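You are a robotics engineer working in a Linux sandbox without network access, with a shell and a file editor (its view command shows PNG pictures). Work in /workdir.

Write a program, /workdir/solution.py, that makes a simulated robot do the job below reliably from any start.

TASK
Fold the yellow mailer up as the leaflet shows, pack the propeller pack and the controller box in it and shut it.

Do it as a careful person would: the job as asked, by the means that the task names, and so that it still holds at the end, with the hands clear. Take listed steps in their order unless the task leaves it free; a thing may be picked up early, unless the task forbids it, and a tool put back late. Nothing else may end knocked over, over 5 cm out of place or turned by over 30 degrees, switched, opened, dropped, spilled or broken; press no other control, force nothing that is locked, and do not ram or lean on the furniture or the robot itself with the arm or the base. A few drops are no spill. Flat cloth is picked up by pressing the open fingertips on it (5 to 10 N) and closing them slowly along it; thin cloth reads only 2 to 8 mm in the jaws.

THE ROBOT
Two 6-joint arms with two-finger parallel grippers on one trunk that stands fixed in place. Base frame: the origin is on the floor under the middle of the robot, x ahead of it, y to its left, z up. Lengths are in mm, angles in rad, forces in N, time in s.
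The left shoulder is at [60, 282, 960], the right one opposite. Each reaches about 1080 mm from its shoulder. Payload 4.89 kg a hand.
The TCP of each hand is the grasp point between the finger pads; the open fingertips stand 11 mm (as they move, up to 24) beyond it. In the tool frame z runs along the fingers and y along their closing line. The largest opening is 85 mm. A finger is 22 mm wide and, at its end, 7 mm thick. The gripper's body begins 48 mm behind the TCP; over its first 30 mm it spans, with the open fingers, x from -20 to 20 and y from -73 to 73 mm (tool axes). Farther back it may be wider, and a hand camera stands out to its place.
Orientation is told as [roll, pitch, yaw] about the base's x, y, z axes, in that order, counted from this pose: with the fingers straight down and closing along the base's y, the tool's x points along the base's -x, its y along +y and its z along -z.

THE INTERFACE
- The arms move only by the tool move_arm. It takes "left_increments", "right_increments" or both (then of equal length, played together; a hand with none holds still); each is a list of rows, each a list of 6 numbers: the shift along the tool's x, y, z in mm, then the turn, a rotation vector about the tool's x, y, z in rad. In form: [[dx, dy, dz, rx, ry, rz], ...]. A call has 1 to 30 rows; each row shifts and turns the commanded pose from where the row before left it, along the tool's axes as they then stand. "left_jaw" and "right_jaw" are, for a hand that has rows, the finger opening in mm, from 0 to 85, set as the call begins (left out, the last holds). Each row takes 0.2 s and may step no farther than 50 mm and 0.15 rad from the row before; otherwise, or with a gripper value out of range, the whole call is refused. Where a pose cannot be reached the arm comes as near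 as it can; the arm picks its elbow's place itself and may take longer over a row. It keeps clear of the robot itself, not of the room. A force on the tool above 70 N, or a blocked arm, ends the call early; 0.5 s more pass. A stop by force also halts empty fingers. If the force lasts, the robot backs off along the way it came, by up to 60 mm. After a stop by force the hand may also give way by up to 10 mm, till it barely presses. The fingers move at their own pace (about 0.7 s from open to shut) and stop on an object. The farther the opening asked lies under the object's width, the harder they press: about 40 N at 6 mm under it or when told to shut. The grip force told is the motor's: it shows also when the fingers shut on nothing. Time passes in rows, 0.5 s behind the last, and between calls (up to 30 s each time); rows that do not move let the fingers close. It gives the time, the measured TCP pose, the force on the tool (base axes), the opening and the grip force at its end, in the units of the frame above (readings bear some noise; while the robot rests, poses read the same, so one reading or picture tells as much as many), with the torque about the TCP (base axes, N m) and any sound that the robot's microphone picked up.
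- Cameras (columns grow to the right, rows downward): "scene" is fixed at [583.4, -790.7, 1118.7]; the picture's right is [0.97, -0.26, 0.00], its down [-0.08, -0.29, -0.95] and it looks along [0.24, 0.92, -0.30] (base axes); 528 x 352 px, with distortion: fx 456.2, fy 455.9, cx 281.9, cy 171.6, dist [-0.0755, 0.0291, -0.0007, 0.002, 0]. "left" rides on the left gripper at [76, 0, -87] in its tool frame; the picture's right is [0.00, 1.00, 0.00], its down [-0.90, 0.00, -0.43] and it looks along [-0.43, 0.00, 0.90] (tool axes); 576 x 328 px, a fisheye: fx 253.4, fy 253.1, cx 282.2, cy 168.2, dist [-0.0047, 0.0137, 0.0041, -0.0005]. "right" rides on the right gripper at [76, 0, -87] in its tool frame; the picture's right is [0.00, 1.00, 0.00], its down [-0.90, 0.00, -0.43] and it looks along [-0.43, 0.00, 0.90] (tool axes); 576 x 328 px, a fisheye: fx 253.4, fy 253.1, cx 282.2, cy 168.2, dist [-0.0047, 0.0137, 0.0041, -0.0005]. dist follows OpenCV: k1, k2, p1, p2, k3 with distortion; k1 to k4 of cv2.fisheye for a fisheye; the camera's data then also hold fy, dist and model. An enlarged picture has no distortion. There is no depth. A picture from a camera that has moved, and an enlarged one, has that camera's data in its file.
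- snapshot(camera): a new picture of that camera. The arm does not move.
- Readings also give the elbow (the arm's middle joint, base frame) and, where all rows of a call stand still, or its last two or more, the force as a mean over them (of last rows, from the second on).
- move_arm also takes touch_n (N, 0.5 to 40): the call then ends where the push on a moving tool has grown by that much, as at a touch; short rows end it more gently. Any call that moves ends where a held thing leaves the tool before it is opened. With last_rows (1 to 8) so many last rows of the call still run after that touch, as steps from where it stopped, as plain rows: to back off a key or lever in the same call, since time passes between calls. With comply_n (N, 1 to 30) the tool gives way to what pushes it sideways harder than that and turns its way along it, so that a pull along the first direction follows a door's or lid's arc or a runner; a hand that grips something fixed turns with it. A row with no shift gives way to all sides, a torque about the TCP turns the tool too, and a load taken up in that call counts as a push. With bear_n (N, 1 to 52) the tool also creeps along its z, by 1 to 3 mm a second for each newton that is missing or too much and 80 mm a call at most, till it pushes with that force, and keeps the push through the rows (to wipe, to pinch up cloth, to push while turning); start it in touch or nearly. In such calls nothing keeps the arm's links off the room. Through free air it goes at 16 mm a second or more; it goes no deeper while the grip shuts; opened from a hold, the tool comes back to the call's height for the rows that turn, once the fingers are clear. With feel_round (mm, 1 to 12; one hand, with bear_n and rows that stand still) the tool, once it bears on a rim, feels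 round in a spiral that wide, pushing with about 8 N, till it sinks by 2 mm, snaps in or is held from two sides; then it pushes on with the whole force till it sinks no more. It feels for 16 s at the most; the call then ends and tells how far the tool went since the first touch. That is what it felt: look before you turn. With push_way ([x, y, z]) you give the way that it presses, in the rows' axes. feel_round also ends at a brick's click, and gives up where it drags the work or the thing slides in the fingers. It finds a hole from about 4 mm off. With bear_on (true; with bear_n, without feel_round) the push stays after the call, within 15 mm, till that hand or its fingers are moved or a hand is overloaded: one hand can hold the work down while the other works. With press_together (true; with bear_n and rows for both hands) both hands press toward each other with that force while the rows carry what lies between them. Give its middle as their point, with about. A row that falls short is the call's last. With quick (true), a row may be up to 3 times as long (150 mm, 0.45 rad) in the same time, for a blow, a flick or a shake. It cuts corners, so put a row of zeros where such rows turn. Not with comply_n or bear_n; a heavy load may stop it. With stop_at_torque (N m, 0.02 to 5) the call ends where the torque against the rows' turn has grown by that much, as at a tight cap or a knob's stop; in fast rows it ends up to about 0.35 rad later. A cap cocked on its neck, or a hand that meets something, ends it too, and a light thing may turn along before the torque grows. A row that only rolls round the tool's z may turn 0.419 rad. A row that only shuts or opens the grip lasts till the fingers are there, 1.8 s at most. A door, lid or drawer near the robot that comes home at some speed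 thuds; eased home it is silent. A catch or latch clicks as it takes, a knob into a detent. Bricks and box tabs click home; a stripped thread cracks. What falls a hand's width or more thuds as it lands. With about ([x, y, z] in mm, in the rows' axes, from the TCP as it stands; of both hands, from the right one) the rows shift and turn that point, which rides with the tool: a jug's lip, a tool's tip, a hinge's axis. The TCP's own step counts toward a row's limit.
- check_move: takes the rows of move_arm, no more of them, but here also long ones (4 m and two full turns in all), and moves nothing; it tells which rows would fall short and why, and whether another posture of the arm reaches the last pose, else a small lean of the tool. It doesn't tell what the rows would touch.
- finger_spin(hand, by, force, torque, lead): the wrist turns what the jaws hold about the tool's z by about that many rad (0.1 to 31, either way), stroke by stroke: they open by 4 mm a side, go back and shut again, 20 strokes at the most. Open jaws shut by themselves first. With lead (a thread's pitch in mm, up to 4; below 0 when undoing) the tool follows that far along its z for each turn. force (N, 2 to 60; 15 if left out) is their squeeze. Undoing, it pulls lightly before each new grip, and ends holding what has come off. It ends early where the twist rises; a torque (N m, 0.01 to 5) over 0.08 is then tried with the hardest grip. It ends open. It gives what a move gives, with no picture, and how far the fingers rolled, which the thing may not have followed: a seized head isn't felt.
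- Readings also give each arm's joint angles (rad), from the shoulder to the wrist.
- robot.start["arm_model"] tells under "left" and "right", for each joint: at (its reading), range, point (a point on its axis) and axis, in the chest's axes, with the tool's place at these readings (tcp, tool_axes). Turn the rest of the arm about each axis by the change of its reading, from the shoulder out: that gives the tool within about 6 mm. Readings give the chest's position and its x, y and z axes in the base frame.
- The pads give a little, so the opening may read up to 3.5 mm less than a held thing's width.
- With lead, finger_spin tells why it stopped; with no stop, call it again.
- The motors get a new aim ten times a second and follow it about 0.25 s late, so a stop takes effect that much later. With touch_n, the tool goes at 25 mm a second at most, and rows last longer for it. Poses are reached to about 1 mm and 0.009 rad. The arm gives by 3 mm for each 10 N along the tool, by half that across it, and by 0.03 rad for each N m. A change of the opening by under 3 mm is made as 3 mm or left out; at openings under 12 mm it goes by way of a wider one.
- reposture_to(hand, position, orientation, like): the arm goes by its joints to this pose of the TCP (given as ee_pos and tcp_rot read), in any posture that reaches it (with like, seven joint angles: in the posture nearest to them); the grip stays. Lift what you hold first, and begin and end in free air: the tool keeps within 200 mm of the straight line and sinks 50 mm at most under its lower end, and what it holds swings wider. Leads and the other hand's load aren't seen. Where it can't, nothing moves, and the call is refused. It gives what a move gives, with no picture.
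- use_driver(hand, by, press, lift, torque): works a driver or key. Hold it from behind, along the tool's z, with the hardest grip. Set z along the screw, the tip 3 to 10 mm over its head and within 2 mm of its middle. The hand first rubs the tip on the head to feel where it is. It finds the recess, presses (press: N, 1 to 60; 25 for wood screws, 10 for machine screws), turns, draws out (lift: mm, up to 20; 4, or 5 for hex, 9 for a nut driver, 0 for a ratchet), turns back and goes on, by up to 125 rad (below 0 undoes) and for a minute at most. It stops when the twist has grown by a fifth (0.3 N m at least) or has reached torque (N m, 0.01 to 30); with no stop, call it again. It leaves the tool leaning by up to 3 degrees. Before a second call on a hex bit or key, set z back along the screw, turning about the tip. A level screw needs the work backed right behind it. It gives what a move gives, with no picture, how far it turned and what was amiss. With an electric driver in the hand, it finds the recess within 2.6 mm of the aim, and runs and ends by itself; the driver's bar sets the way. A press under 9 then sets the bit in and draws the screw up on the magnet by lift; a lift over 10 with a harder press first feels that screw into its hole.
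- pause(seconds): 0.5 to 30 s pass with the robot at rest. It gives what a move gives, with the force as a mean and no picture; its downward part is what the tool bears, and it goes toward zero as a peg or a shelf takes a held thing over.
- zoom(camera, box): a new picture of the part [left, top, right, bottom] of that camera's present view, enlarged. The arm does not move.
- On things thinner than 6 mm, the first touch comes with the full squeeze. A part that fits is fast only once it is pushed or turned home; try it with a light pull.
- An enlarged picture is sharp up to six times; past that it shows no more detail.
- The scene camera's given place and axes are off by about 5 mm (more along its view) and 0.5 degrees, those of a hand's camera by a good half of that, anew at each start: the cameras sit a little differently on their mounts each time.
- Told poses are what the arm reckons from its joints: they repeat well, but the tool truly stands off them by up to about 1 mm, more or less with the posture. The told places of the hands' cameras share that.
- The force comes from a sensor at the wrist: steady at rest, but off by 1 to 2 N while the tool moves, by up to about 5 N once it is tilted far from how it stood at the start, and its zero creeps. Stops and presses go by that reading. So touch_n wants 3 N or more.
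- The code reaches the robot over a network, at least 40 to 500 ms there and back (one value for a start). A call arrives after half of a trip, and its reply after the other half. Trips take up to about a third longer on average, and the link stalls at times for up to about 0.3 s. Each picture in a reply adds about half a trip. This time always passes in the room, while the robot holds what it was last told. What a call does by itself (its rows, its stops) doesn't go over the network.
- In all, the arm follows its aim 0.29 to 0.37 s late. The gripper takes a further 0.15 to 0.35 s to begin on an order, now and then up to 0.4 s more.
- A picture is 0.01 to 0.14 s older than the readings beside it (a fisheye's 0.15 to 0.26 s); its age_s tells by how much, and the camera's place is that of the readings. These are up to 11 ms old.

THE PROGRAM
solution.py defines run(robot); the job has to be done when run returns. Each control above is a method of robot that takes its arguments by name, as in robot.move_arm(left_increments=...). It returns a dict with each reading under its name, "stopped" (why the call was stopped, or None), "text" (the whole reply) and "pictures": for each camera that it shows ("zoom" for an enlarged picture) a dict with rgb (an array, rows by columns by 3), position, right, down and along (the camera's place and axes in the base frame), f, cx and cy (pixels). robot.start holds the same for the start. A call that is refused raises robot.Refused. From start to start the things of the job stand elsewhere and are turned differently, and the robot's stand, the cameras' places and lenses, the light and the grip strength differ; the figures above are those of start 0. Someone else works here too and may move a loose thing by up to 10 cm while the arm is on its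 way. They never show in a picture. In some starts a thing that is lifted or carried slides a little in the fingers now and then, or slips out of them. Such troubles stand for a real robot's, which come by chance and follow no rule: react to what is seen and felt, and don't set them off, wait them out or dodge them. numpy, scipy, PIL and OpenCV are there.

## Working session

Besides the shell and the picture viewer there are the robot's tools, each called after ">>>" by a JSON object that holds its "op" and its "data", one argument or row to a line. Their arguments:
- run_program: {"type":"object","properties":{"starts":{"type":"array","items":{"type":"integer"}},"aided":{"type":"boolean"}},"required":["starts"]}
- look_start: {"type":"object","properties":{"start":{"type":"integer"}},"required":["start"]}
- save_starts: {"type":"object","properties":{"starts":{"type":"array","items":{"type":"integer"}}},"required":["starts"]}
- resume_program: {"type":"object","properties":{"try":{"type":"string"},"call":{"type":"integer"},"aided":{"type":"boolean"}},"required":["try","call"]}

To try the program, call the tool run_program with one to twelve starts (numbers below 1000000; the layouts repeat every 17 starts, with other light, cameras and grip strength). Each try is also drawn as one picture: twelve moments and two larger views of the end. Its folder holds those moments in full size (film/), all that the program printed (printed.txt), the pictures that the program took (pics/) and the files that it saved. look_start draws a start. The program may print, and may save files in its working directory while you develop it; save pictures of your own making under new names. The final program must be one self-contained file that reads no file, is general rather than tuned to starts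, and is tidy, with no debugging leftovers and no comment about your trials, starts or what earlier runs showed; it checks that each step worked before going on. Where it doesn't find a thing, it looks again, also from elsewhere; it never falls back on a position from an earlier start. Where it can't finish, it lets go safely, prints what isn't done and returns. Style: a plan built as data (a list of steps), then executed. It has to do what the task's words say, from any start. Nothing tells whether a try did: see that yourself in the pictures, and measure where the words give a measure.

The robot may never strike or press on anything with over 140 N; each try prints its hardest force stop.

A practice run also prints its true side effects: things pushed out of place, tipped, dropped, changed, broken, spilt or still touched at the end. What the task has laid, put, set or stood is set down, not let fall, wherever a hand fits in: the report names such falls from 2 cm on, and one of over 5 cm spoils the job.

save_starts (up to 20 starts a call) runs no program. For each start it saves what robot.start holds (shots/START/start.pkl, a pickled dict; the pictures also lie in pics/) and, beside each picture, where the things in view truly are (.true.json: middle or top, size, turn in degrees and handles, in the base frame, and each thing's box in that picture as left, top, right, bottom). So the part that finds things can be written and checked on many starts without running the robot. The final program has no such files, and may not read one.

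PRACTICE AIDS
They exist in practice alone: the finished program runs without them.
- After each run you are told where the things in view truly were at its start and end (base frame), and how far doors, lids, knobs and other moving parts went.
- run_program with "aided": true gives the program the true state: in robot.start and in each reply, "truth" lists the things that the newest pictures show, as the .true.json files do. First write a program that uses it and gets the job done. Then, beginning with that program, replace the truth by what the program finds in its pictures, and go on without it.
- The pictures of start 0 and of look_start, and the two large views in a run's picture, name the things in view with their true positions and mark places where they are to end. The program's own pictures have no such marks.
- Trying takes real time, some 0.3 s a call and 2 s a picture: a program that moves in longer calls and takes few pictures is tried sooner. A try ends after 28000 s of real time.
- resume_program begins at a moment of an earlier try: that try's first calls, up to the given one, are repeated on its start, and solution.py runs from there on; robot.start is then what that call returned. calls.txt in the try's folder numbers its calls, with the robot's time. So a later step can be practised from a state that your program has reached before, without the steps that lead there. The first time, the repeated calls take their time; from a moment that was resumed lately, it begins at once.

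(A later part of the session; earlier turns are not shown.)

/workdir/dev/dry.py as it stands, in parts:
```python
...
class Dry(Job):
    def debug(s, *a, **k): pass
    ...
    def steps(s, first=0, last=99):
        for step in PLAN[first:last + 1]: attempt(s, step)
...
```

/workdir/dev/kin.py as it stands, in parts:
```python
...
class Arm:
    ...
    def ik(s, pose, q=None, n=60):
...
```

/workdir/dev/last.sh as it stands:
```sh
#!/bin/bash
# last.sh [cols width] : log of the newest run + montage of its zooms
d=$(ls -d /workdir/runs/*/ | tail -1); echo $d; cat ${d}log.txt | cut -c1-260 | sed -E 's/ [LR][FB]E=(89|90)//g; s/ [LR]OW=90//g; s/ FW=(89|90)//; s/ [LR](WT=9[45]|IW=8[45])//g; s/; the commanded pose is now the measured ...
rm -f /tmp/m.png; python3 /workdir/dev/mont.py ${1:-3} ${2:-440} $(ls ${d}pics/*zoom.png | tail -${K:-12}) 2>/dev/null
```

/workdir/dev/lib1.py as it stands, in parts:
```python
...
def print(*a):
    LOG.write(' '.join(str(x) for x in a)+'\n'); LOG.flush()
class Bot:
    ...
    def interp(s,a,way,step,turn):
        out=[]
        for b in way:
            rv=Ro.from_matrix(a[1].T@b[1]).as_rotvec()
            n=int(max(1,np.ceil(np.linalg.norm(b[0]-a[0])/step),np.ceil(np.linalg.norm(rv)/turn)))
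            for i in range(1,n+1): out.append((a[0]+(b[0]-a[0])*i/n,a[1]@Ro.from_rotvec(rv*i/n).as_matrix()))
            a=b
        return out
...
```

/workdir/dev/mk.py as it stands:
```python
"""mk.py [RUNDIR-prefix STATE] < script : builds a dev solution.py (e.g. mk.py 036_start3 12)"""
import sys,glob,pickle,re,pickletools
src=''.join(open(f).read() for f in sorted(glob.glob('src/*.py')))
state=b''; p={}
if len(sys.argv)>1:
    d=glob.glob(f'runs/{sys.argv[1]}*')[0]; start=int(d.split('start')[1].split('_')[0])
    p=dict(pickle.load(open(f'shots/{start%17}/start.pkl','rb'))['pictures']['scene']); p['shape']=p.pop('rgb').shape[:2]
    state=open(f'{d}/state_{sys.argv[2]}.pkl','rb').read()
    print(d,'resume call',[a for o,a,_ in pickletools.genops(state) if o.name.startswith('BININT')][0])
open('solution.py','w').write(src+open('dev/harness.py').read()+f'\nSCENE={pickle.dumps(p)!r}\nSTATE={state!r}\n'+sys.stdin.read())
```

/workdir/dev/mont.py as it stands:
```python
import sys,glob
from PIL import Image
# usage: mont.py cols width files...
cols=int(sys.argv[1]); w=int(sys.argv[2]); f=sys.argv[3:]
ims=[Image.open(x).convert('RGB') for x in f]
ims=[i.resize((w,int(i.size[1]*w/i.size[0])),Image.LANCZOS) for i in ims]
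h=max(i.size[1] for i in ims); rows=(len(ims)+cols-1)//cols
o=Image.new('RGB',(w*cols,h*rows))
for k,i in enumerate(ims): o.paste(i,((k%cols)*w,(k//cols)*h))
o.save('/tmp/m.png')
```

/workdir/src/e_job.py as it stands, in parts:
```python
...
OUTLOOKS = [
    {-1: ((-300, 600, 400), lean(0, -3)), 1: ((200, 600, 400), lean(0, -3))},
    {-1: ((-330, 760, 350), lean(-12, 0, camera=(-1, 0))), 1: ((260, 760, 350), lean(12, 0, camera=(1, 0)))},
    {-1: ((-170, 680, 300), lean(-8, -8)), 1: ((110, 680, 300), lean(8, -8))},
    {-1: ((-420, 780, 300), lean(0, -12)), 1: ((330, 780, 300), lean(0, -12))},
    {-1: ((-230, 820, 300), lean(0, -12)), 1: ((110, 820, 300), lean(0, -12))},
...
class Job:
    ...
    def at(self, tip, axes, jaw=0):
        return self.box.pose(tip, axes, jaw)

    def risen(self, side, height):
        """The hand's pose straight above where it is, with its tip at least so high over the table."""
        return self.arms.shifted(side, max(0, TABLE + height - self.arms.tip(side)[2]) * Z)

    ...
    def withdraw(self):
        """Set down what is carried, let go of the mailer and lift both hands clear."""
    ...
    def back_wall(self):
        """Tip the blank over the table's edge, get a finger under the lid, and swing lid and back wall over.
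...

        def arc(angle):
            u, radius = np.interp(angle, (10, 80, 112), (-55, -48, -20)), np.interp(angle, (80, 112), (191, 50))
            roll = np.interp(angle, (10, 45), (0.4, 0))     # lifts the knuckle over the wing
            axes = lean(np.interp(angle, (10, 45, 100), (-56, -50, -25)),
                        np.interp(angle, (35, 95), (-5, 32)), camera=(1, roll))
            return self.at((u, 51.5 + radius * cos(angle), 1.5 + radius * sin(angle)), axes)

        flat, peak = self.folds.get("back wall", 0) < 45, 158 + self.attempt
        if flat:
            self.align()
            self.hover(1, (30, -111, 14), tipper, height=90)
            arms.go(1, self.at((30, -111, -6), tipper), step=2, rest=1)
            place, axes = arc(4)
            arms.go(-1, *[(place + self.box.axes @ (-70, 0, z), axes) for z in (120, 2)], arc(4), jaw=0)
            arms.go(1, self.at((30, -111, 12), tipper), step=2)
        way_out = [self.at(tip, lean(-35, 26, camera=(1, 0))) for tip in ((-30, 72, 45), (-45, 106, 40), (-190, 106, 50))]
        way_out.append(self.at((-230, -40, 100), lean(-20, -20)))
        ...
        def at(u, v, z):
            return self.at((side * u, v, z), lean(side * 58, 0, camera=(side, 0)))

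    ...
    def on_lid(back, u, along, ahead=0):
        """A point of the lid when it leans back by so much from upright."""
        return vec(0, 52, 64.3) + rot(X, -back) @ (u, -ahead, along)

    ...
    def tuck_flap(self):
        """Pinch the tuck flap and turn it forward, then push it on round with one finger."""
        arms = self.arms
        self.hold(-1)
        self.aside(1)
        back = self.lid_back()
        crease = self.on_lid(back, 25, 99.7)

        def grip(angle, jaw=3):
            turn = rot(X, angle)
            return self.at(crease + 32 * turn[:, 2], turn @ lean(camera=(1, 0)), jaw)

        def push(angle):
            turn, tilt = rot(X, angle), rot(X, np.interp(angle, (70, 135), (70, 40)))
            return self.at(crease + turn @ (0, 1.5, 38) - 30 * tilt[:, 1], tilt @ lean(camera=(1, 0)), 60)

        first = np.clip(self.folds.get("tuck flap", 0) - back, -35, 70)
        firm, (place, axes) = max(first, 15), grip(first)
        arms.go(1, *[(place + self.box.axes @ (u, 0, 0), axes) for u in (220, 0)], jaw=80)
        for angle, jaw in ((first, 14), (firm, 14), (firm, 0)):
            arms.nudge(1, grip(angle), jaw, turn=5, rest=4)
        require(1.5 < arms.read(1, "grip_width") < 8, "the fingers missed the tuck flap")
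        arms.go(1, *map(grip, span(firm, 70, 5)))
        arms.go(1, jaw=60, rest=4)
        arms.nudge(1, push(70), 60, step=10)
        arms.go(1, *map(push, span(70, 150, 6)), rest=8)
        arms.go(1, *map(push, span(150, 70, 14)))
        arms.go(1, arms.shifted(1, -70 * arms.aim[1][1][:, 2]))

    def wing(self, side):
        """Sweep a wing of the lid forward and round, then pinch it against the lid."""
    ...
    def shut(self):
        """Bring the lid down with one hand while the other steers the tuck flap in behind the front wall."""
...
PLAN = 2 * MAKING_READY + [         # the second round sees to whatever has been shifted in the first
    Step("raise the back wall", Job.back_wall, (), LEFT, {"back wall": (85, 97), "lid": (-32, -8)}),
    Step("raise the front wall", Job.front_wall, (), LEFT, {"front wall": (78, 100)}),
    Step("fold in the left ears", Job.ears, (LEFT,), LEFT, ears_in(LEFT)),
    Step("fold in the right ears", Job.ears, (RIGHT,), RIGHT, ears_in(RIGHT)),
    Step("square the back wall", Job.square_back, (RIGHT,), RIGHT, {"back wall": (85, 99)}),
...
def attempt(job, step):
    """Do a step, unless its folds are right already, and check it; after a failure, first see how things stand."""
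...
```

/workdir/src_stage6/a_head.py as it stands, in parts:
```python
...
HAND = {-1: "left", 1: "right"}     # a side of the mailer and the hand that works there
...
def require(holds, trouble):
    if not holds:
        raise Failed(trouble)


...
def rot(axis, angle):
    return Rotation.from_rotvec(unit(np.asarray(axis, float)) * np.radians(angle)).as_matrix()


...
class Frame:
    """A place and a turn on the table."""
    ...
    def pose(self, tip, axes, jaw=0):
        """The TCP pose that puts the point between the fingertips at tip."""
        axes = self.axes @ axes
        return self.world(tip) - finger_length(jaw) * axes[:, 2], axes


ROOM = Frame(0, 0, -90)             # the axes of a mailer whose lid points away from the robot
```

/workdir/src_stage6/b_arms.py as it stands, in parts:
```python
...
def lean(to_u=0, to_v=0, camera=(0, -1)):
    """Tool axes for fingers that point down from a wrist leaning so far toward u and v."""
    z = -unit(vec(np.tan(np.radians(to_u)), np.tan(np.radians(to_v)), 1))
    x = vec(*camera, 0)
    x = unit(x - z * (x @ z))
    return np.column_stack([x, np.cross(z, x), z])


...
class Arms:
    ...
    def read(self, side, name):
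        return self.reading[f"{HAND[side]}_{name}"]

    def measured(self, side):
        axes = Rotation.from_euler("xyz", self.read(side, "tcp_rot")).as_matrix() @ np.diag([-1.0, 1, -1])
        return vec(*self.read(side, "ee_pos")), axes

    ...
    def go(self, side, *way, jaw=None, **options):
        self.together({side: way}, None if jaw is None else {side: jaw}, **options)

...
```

>>> {"op": "resume_program", "data": {
  "try": "056_start43",
  "call": 248,
  "aided": true
}}

```text
start 43: the program ran to its end; ended at 775 s after 69 calls; force stops 0; side effects: mailer front is still touched; picture: runs/068_start43/film.png
truly, at the start (base frame, mm): yellow mailer middle [738.0, -72.0, 752.0], turned -106.0 degrees; propeller pack middle [775.0, 363.0, 758.0], turned 57.0 degrees; yellow mailer inside top [742.0, -73.0, 753.0], turned -106.0 degrees; controller box middle [945.0, -361.0, 759.0], turned -73.0 degrees; yellow mailer left front ear middle [688.0, 54.0, 752.0], turned to -0.0 degrees (shut 90.0, open 0.0); yellow mailer left inner wall middle [789.0, 110.0, 752.0], turned to -0.0 degrees (shut 90.0, open 0.0); yellow mailer left wall top middle [780.0, 78.0, 752.0], turned to -0.0 degrees (shut 90.0, open 0.0); yellow mailer left outer wall middle [770.0, 44.0, 752.0], turned to 0.0 degrees (shut 90.0, open 0.0); yellow mailer front wall middle [658.0, -49.0, 752.0], turned to -0.0 degrees (shut 90.0, open 0.0); red plug middle [651.0, -503.0, 757.0], turned 0.0 degrees
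truly, at the end (base frame, mm): yellow mailer middle [676.0, -7.0, 751.0], turned -87.0 degrees; propeller pack middle [670.0, -6.0, 779.0], turned -88.0 degrees; yellow mailer inside top [680.0, -7.0, 753.0], turned -87.0 degrees; controller box middle [681.0, -8.0, 762.0], turned 3.0 degrees; yellow mailer front wall middle [625.0, -9.0, 783.0], turned to 90.3 degrees (shut 90.0, open 0.0); yellow mailer left wall top middle [672.0, 78.0, 814.0], turned to 91.9 degrees (shut 90.0, open 0.0); yellow mailer left inner wall middle [672.0, 75.0, 784.0], turned to 87.4 degrees (shut 90.0, open 0.0); yellow mailer left outer wall middle [672.0, 82.0, 783.0], turned to 89.6 degrees (shut 90.0, open 0.0); yellow mailer right lid wing middle [754.0, -103.0, 860.0], turned to 0.0 degrees (shut 90.0, open 0.0); yellow mailer back wall middle [728.0, -4.0, 783.0], turned to 89.4 degrees (shut 90.0, open 0.0); yellow mailer lid middle [749.0, -3.0, 860.0], turned to -24.2 degrees (shut 90.0, open 0.0); yellow mailer right wall top middle [680.0, -92.0, 814.0], turned to 93.0 degrees (shut 90.0, open 0.0); yellow mailer right inner wall middle [680.0, -88.0, 784.0], turned to 86.4 degrees (shut 90.0, open 0.0); yellow mailer left lid wing middle [744.0, 97.0, 860.0], turned to 1.4 degrees (shut 90.0, open 0.0); yellow mailer right outer wall middle [680.0, -95.0, 783.0], turned to 89.6 degrees (shut 90.0, open 0.0); yellow mailer tuck flap middle [781.0, -2.0, 930.0], turned to 0.3 degrees (shut 90.0, open 0.0)
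truly, parts that move: yellow mailer left front ear turns from 90 (shut) to 0 (open) degrees: -0 at the start, -25.4 to 160.2 on the way, 89.5 at the end; yellow mailer left inner wall turns from 90 (shut) to 0 (open) degrees: -0 at the start, -0 to 110 on the way, 87.4 at the end; yellow mailer left wall top turns from 90 (shut) to 0 (open) degrees: -0 at the start, -0 to 99.6 on the way, 91.9 at the end; yellow mailer left outer wall turns from 90 (shut) to 0 (open) degrees: 0 at the start, -0.2 to 90.4 on the way, 89.6 at the end; yellow mailer front wall turns from 90 (shut) to 0 (open) degrees: -0 at the start, -2.8 to 145.6 on the way, 90.3 at the end; yellow mailer right front ear turns from 90 (shut) to 0 (open) degrees: -0 at the start, -25.4 to 159.2 on the way, 89.5 at the end; yellow mailer right wall top turns from 90 (shut) to 0 (open) degrees: -0 at the start, -0 to 98.5 on the way, 93 at the end; yellow mailer right inner wall turns from 90 (shut) to 0 (open) degrees: -0 at the start, -0 to 98.9 on the way, 86.4 at the end
```

```bash
cd /workdir && dev/last.sh 3 440
```

```text
/workdir/runs/068_start43/
[20] @248 tuck_flap
      #256 tuck_flap:963 right hand out of reach, approached as far as the arm can: row 6 (row 6: joint 3 at its end (1 is at the shoul
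  TROUBLE out of reach
    dbg LID=-24 LIW=87 RIW=86 RWT=93 box [677.0, -6.0] -86.0 tilt 0 err [ 0.8 -2.7 -0.1] [array([-32.4, -51.1,  48.4]), array([184.1, 109.1, 195.3])]
      #262 withdraw:564 right hand out of reach, approached as far as the arm can: row 1 (row 1: joint 3 at its end (1 is at the shoul
      #263 withdraw:565 right hand out of reach, approached as far as the arm can: row 1 (row 1: joint 3 at its end (1 is at the shoul
    #268 saw BW=91 LID=-27 FW=92 TF=2 | LID=-24 RIW=86 RWT=93 box [676.0, -5.0] -86.0 tilt 0 err [ 1.1  0.2 -0.4]
      #276 tuck_flap:963 right hand out of reach, approached as far as the arm can: row 7 (row 7: joint 3 at its end (1 is at the shoul
  TROUBLE out of reach
    dbg LID=-24 LIW=87 RIW=86 RWT=93 box [676.0, -6.0] -86.0 tilt 0 err [ 1.1  1.2 -0.4] [array([-32.4, -51.5,  46.5]), array([170.3, 111. , 193.9])]
      #282 withdraw:564 right hand out of reach, approached as far as the arm can: row 1 (row 1: joint 3 at its end (1 is at the shoul
      #283 withdraw:565 right hand out of reach, approached as far as the arm can: row 1 (row 1: joint 3 at its end (1 is at the shoul
    #288 saw BW=91 LID=-26 FW=92 TF=2 | LID=-24 RIW=86 RWT=93 box [676.0, -6.0] -86.0 tilt 0 err [ 1.2  1.  -0.7]
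      #296 tuck_flap:963 right hand out of reach, approached as far as the arm can: row 7 (row 7: joint 3 at its end (1 is at the shoul
  TROUBLE out of reach
    dbg LID=-24 LIW=87 RIW=86 RWT=93 box [676.0, -6.0] -87.0 tilt 0 err [1.2 1.  0.3] [array([-31. , -51.9,  48. ]), array([159.5, 110.4, 193.6])]
      #302 withdraw:564 right hand out of reach, approached as far as the arm can: row 1 (row 1: joint 3 at its end (1 is at the shoul
      #303 withdraw:565 right hand out of reach, approached as far as the arm can: row 1 (row 1: joint 3 at its end (1 is at the shoul
    #308 saw BW=91 LID=-26 FW=93 TF=2 | LID=-24 RIW=86 RWT=93 box [676.0, -6.0] -87.0 tilt 0 err [ 0.5 -0.2 -0.5]
      #316 tuck_flap:963 right hand out of reach, approached as far as the arm can: row 7 (row 7: joint 3 at its end (1 is at the shoul
  TROUBLE out of reach
    dbg LID=-24 LIW=87 RIW=86 RWT=93 box [676.0, -7.0] -87.0 tilt 0 err [ 0.5  0.8 -0.5] [array([-32.9, -51.3,  46. ]), array([146.9, 110.6, 194. ])]
FAILED out of reach
```

```bash
cd /workdir; cat > /tmp/t.py <<'E'
def script(j):
    import copy
    j.folds={'back wall':90,'lid':-27}
    back=27; crease=j.on_lid(back,25,99.7)
    a=j.robot.arm['right']
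    for lu in (0,15,30,45,60):
        out=[]; q=a.q0
        for ang in (40,25,15,10,5,0,-5,-10,-15,-20,-25,-30):
            turn=rot(X,ang); p=j.at(crease+32*turn[:,2], turn@lean(lu,0,camera=(1,0)),3)
            for _ in range(4): q,e=a.ik(p,q)
            out.append(f'{ang}:{q[3]:.2f}' if e<0.5 else f'{ang}:--')
            if e>0.5: break
        print(lu,*out)
E
python3 dev/dry.py 600,-10 655,-22 655,2 < /tmp/t.py | cut -c1-200
```

```text
edge 600.0 y -10.0
0 40:1.63 25:1.43 15:1.25 10:1.15 5:1.03 0:0.91 -5:0.76 -10:0.57 -15:0.29 -20:--
15 40:1.73 25:1.55 15:1.39 10:1.29 5:1.19 0:1.08 -5:0.96 -10:0.82 -15:0.65 -20:0.44 -25:--
30 40:1.79 25:1.63 15:1.48 10:1.40 5:1.32 0:1.23 -5:1.12 -10:1.01 -15:0.89 -20:0.75 -25:0.59 -30:0.36
45 40:1.78 25:1.66 15:1.55 10:1.48 5:1.41 0:1.34 -5:1.26 -10:1.17 -15:1.08 -20:0.98 -25:0.87 -30:0.74
60 40:1.72 25:1.65 15:1.57 10:1.52 5:1.47 0:1.42 -5:1.36 -10:1.30 -15:1.23 -20:1.16 -25:1.08 -30:1.00
 rows 0
edge 655.0 y -22.0
0 40:1.49 25:1.27 15:1.07 10:0.95 5:0.81 0:0.63 -5:0.39 -10:--
15 40:1.59 25:1.39 15:1.21 10:1.10 5:0.98 0:0.85 -5:0.68 -10:0.47 -15:--
30 40:1.64 25:1.46 15:1.31 10:1.22 5:1.12 0:1.01 -5:0.88 -10:0.74 -15:0.56 -20:0.29 -25:--
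45 40:1.62 25:1.49 15:1.37 10:1.29 5:1.21 0:1.13 -5:1.03 -10:0.92 -15:0.80 -20:0.66 -25:0.49 -30:0.21
60 40:1.56 25:1.47 15:1.38 10:1.33 5:1.27 0:1.21 -5:1.14 -10:1.06 -15:0.98 -20:0.89 -25:0.79 -30:0.68
 rows 0
edge 655.0 y 2.0
0 40:1.45 25:1.22 15:1.02 10:0.89 5:0.74 0:0.54 -5:0.23 -10:--
15 40:1.55 25:1.35 15:1.17 10:1.06 5:0.93 0:0.79 -5:0.62 -10:0.37 -15:--
30 40:1.60 25:1.43 15:1.27 10:1.18 5:1.08 0:0.97 -5:0.84 -10:0.69 -15:0.50 -20:0.16 -25:--
45 40:1.59 25:1.46 15:1.34 10:1.27 5:1.19 0:1.10 -5:1.00 -10:0.90 -15:0.78 -20:0.63 -25:0.45 -30:0.09
60 40:1.53 25:1.44 15:1.36 10:1.31 5:1.25 0:1.19 -5:1.12 -10:1.05 -15:0.97 -20:0.88 -25:0.78 -30:0.66
 rows 0
```

```bash
cd /workdir && python3 - <<'E'
p='src/e_job.py'; s=open(p).read()
def rep(a,b):
    global s
    assert s.count(a)==1,a
    s=s.replace(a,b)
rep('''- back, -35, 70)''','''- back, -15, 70)''')
rep('''            turn = rot(X, angle)
            return self.at(crease + 32 * turn[:, 2], turn @ lean(camera=(1, 0)), jaw)
''','''            turn, axes = rot(X, angle), lean(np.interp(angle, (-15, 15), (32, 0)), 0, camera=(1, 0))
            return self.at(crease + 32 * turn[:, 2], turn @ axes, jaw)
''')
open(p,'w').write(s)
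E
python3 dev/dry.py 600,-10 655,-22 655,2 <<'E' | head -20
YLIM=530; ELIM=0.3
def script(j):
    for s in HAND: j.arms.go(s, ROOM.pose(*OUTLOOKS[0][s]))
    j.align=lambda: None
    j.back_wall()
    j.folds={'back wall':90,'lid':-33,'front wall':90,'left outer wall':90,'right outer wall':90}
    j.tuck_flap(); j.wing(1); j.wing(-1); j.shut()
    j.arms.go(1, j.risen(1,260), j.at((170,0,160), lean(48,0,camera=(1,0)))); j.arms.go(1, j.risen(1,260), j.at((210,-40,200), lean(48,0,camera=(1,0))))
E
python3 dev/mk.py 056_start43 20 <<'E'
def script(j):
    j.steps(20,23,4); j.withdraw(); j.debug()
E
```

```text
edge 600.0 y -10.0
 rows 662
edge 655.0 y -22.0
right ['together:174', 'shut:1030'] err 0 elbow 2.02 sinw2 0.99 w3 2.81
right ['together:174'] err 0 elbow 1.59 sinw2 0.68 w3 2.81
 rows 662
edge 655.0 y 2.0
 rows 662
runs/056_start43 resume call 248
```

>>> {"op": "resume_program", "data": {
  "try": "056_start43",
  "call": 248,
  "aided": true
}}

```text
start 43: the program ran to its end; ended at 855 s after 84 calls; force stops 0; side effects: none; picture: runs/069_start43/film.png
truly, at the start (base frame, mm): yellow mailer middle [738.0, -72.0, 752.0], turned -106.0 degrees; propeller pack middle [775.0, 363.0, 758.0], turned 57.0 degrees; yellow mailer inside top [742.0, -73.0, 753.0], turned -106.0 degrees; controller box middle [945.0, -361.0, 759.0], turned -73.0 degrees; yellow mailer left front ear middle [688.0, 54.0, 752.0], turned to -0.0 degrees (shut 90.0, open 0.0); yellow mailer left inner wall middle [789.0, 110.0, 752.0], turned to -0.0 degrees (shut 90.0, open 0.0); yellow mailer left wall top middle [780.0, 78.0, 752.0], turned to -0.0 degrees (shut 90.0, open 0.0); yellow mailer left outer wall middle [770.0, 44.0, 752.0], turned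 to 0.0 degrees (shut 90.0, open 0.0); yellow mailer front wall middle [658.0, -49.0, 752.0], turned to -0.0 degrees (shut 90.0, open 0.0); red plug middle [651.0, -503.0, 757.0], turned 0.0 degrees
truly, at the end (base frame, mm): yellow mailer middle [677.0, -7.0, 751.0], turned -85.0 degrees; propeller pack middle [671.0, -7.0, 779.0], turned -86.0 degrees; yellow mailer inside top [681.0, -7.0, 753.0], turned -85.0 degrees; controller box middle [682.0, -8.0, 762.0], turned 5.0 degrees; yellow mailer right wall top middle [684.0, -92.0, 814.0], turned to 92.9 degrees (shut 90.0, open 0.0); yellow mailer right front ear middle [655.0, -94.0, 782.0], turned to 89.4 degrees (shut 90.0, open 0.0); yellow mailer right lid wing middle [685.0, -84.0, 789.0], turned to 89.9 degrees (shut 90.0, open 0.0); yellow mailer right outer wall middle [685.0, -95.0, 783.0], turned to 89.6 degrees (shut 90.0, open 0.0); yellow mailer right inner wall middle [684.0, -88.0, 784.0], turned to 86.4 degrees (shut 90.0, open 0.0); yellow mailer lid middle [677.0, -7.0, 812.0], turned to 91.2 degrees (shut 90.0, open 0.0); yellow mailer left wall top middle [670.0, 78.0, 814.0], turned to 91.8 degrees (shut 90.0, open 0.0); yellow mailer front wall middle [625.0, -12.0, 783.0], turned to 89.3 degrees (shut 90.0, open 0.0); yellow mailer tuck flap middle [628.0, -11.0, 782.0], turned to 88.4 degrees (shut 90.0, open 0.0)
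truly, parts that move: yellow mailer left front ear turns from 90 (shut) to 0 (open) degrees: -0 at the start, -0 to -0 on the way, -0 at the end; yellow mailer left inner wall turns from 90 (shut) to 0 (open) degrees: -0 at the start, -0 to 87.5 on the way, 87.5 at the end; yellow mailer left wall top turns from 90 (shut) to 0 (open) degrees: -0 at the start, -0 to 91.9 on the way, 91.8 at the end; yellow mailer left outer wall turns from 90 (shut) to 0 (open) degrees: 0 at the start, 0 to 89.6 on the way, 89.6 at the end; yellow mailer front wall turns from 90 (shut) to 0 (open) degrees: -0 at the start, -0 to 91.2 on the way, 89.3 at the end; yellow mailer right lid wing turns from 90 (shut) to 0 (open) degrees: 0 at the start, 0 to 160.9 on the way, 89.9 at the end; yellow mailer right wall top turns from 90 (shut) to 0 (open) degrees: 93 at the start, 92.9 to 93 on the way, 92.9 at the end; yellow mailer right outer wall turns from 90 (shut) to 0 (open) degrees: 89.6 at the start, 89.6 to 89.6 on the way, 89.6 at the end
```

```bash
cd /workdir && dev/last.sh 3 440; d=$(ls -d runs/*/ | tail -1); grep tuck_flap $d/detail.txt | cut -c1-140
```

```text
/workdir/runs/069_start43/
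[20] @248 tuck_flap
    #269 saw BW=92 LID=-26 FW=92 TF=90 | LID=-23 LIW=87 RIW=86 RWT=93 TF=88 box [679.0, -5.0] -86.0 tilt 0 err [ 0.9 -0.1 -0.2]
[21] @269 wing 1
    #280 saw BW=94 LID=-30 FW=92 RW=86 | LID=-25 LIW=87 RIW=86 RW=90 RWT=93 TF=88 box [679.0, -5.0] -85.0 tilt 0 err [ 0.8  0.8 -1.3]
[22] @280 wing -1
    #300 saw BW=94 LID=-31 FW=92 LW=92 | LID=-26 LW=89 RIW=86 RW=90 RWT=93 TF=88 box [681.0, -7.0] -86.0 tilt 0 err [ 2.3 -2.1  0.4]
[23] @300 shut
    #327 saw BW=93 LID=90 FW=91 TF=90 | LID=91 LW=89 RIW=86 RW=90 RWT=93 TF=88 box [677.0, -7.0] -85.0 tilt 0 err [ 0.4  0.2 -0.5]
[24] @327 end
    dbg LID=91 RIW=86 RW=90 RWT=93 TF=88 box [677.0, -7.0] -85.0 tilt 0 err [ 0.4  0.2 -0.5] [array([-312.1,  -54. ,  401.6]), array([187.2, -93.7, 399.7])]
[20] @248 tuck_flap
  #256 644.3 tuck_flap:963 R FL [-1.3, 1.3, 10.7] w2.9 FR [-1.5, -0.5, 0.8] w80.0
  #257 647.1 tuck_flap:965 R FL [-1.1, 0.8, 10.3] w2.9 FR [-1.6, -0.6, -0.1] w14.1
  #258 650.5 tuck_flap:965 R FL [0.4, 0.5, 10.5] w3.2 FR [0.3, -1.4, 1.3] w14.8
  #259 657.1 tuck_flap:965 R FL [1.0, 0.6, 10.1] w3.2 FR [-2.8, -1.1, 0.7] w4.4
  #260 660.3 tuck_flap:967 R FL [2.6, 0.4, 9.7] w2.9 FR [-2.0, -0.7, 5.1] w2.9
  #261 663.8 tuck_flap:968 R FL [2.4, 1.1, 9.9] w2.9 FR [-1.3, -0.4, 3.9] w60.4
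  #262 665.2 tuck_flap:969 R FL [2.7, 0.7, 9.6] w2.9 FR [-1.7, -1.6, 6.1] w60.4
  #263 670.6 tuck_flap:970 R FL [2.4, 0.9, 10.0] w2.9 FR [-0.9, 0.5, 5.8] w60.4
  #264 672.8 tuck_flap:971 R FL [1.4, 0.7, 9.9] w2.9 FR [-2.0, -0.8, 3.2] w60.4
  #265 674.1 tuck_flap:972 R FL [2.9, 1.4, 9.5] w2.9 FR [-1.7, -0.6, 3.0] w60.0
```

```bash
cd /workdir; python3 dev/mk.py 056_start36 23 <<'E'
def script(j):
    arms=j.arms; j.robot.n=326
    arms.aim={s:arms.measured(s) for s in HAND}; arms.jaw={s:0 for s in HAND}; j.holding=set()
    j.folds.update({'back wall':93,'lid':65,'front wall':94,'tuck flap':123}); j.box=Frame(685,-8,-89.7)
    j.attempt=1; attempt(j, PLAN[23]); j.withdraw(); j.debug()
E
```

```text
runs/056_start36 resume call 298
```

>>> {"op": "resume_program", "data": {
  "try": "056_start36",
  "call": 326,
  "aided": true
}}

```text
start 36: the program ran to its end; ended at 957 s after 24 calls; force stops 0; side effects: none; picture: runs/070_start36/film.png
truly, at the start (base frame, mm): yellow mailer middle [797.0, -49.0, 752.0], turned -2.0 degrees; propeller pack middle [733.0, 333.0, 758.0], turned -6.0 degrees; yellow mailer inside top [798.0, -45.0, 753.0], turned -2.0 degrees; controller box middle [862.0, -325.0, 759.0], turned -41.0 degrees; yellow mailer left lid wing middle [704.0, 119.0, 752.0], turned to -0.0 degrees (shut 90.0, open 0.0); yellow mailer left back ear middle [693.0, 37.0, 752.0], turned to -0.0 degrees (shut 90.0, open 0.0); yellow mailer left inner wall middle [609.0, -42.0, 752.0], turned to -0.0 degrees (shut 90.0, open 0.0); red plug middle [651.0, -453.0, 757.0], turned 0.0 degrees; yellow mailer left wall top middle [643.0, -43.0, 752.0], turned to -0.0 degrees (shut 90.0, open 0.0); yellow mailer left outer wall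 middle [678.0, -44.0, 752.0], turned to -0.0 degrees (shut 90.0, open 0.0); yellow mailer tuck flap middle [807.0, 193.0, 752.0], turned to 0.0 degrees (shut 90.0, open 0.0); yellow mailer lid middle [804.0, 115.0, 752.0], turned to 0.0 degrees (shut 90.0, open 0.0); yellow plug middle [714.0, -460.0, 756.0], turned 0.0 degrees; yellow mailer back wall middle [801.0, 34.0, 752.0], turned to -0.1 degrees (shut 90.0, open 0.0)
truly, at the end (base frame, mm): yellow mailer middle [684.0, -9.0, 751.0], turned -89.0 degrees; controller box middle [689.0, -11.0, 762.0], turned 1.0 degrees; yellow mailer right wall top middle [685.0, -94.0, 814.0], turned to 91.4 degrees (shut 90.0, open 0.0); yellow mailer right lid wing middle [687.0, -86.0, 789.0], turned to 90.5 degrees (shut 90.0, open 0.0); yellow mailer right outer wall middle [685.0, -98.0, 783.0], turned to 89.6 degrees (shut 90.0, open 0.0); yellow mailer right inner wall middle [685.0, -91.0, 784.0], turned to 87.9 degrees (shut 90.0, open 0.0); yellow mailer lid middle [684.0, -9.0, 812.0], turned to 91.4 degrees (shut 90.0, open 0.0); yellow mailer left wall top middle [683.0, 76.0, 814.0], turned to 92.8 degrees (shut 90.0, open 0.0); yellow mailer front wall middle [632.0, -10.0, 783.0], turned to 89.3 degrees (shut 90.0, open 0.0); yellow mailer tuck flap middle [635.0, -10.0, 782.0], turned to 88.3 degrees (shut 90.0, open 0.0)
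truly, parts that move: yellow mailer left lid wing turns from 90 (shut) to 0 (open) degrees: -0 at the start, -0 to 90 on the way, 90 at the end; yellow mailer left back ear turns from 90 (shut) to 0 (open) degrees: -0 at the start, -0 to -0 on the way, -0 at the end; yellow mailer left inner wall turns from 90 (shut) to 0 (open) degrees: -0 at the start, -0 to 86.6 on the way, 86.6 at the end; yellow mailer left wall top turns from 90 (shut) to 0 (open) degrees: -0 at the start, -0 to 92.8 on the way, 92.8 at the end; yellow mailer left outer wall turns from 90 (shut) to 0 (open) degrees: -0 at the start, -0 to 89.6 on the way, 89.6 at the end; yellow mailer tuck flap turns from 90 (shut) to 0 (open) degrees: 0 at the start, 0 to 105.4 on the way, 88.3 at the end; yellow mailer lid turns from 90 (shut) to 0 (open) degrees: 0 at the start, 0 to 91.5 on the way, 91.4 at the end; yellow mailer back wall turns from 90 (shut) to 0 (open) degrees: -0.1 at the start, -0.1 to 91.2 on the way, 91.2 at the end
```

```bash
cd /workdir && dev/last.sh 3 440; d=$(ls -d runs/*/ | tail -1); python3 dev/mont.py 3 480 $(ls $d/pics/*right.png | tail -6)
```

```text
/workdir/runs/070_start36/
    #332 saw BW=93 LID=65 FW=94 TF=139 | LID=65 LIW=87 LW=90 LWT=93 RW=90 TF=105 box [685.0, -9.0] -89.0 tilt 0 err [ 0.   1.1 -0.9]
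    #345 saw BW=93 LID=90 FW=98 TF=90 | LID=91 LIW=87 LW=90 LWT=93 RW=90 TF=88 box [684.0, -9.0] -89.0 tilt 0 err [ 0.1  1.3 -0.6]
    dbg LID=91 LWT=93 RW=90 TF=88 box [684.0, -9.0] -89.0 tilt 0 err [ 0.1  1.3 -0.6] [array([-308.5,  -82.5,  400.1]), array([192.6, -86.1, 400.1])]
```

View /tmp/m.png

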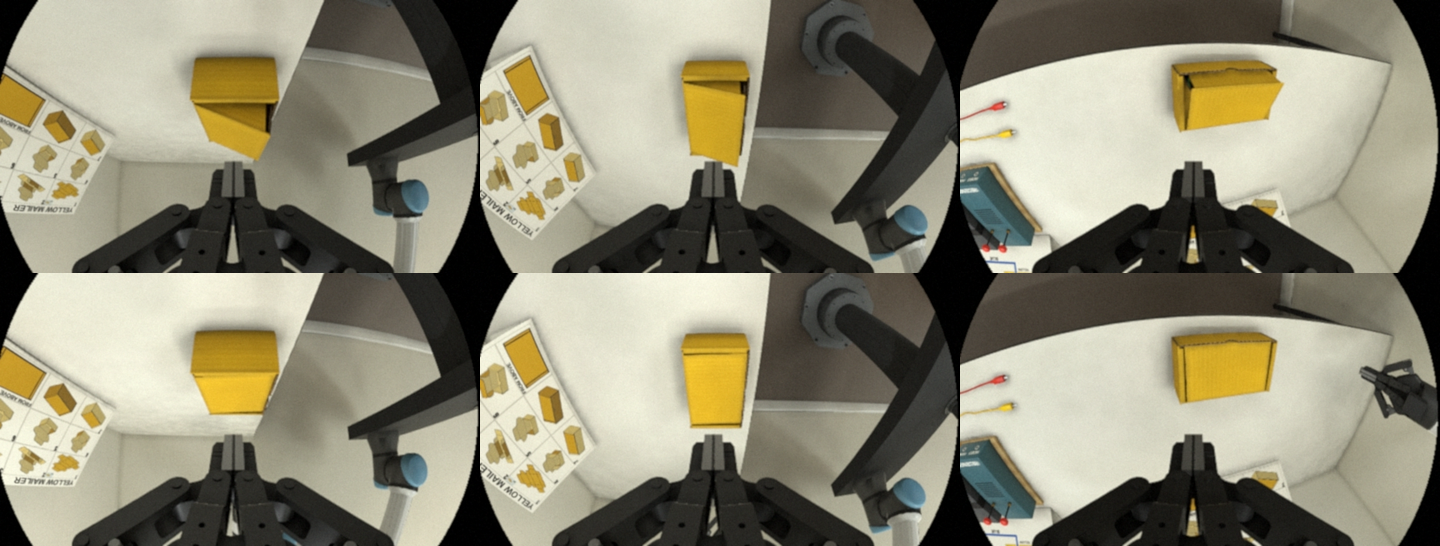

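```bash
cd /workdir && python3 - <<'E'
p='src/e_job.py'; s=open(p).read()
def rep(a,b):
    global s
    assert s.count(a)==1,a
    s=s.replace(a,b)
rep('''        flat, peak = self.folds.get("back wall", 0) < 45, 158 + self.attempt
''','''        require(abs(self.folds.get("lid", 0)) < 45, "the lid has folded instead of the back wall")
        flat, peak = self.folds.get("back wall", 0) < 45, 158 + self.attempt
''')
open(p,'w').write(s)
E
cp -r src src_stage7
python3 dev/mk.py <<'E'
def script(j):
    j.steps(0,23,4); j.withdraw(); j.debug()
E
```

```text
(no output)
```

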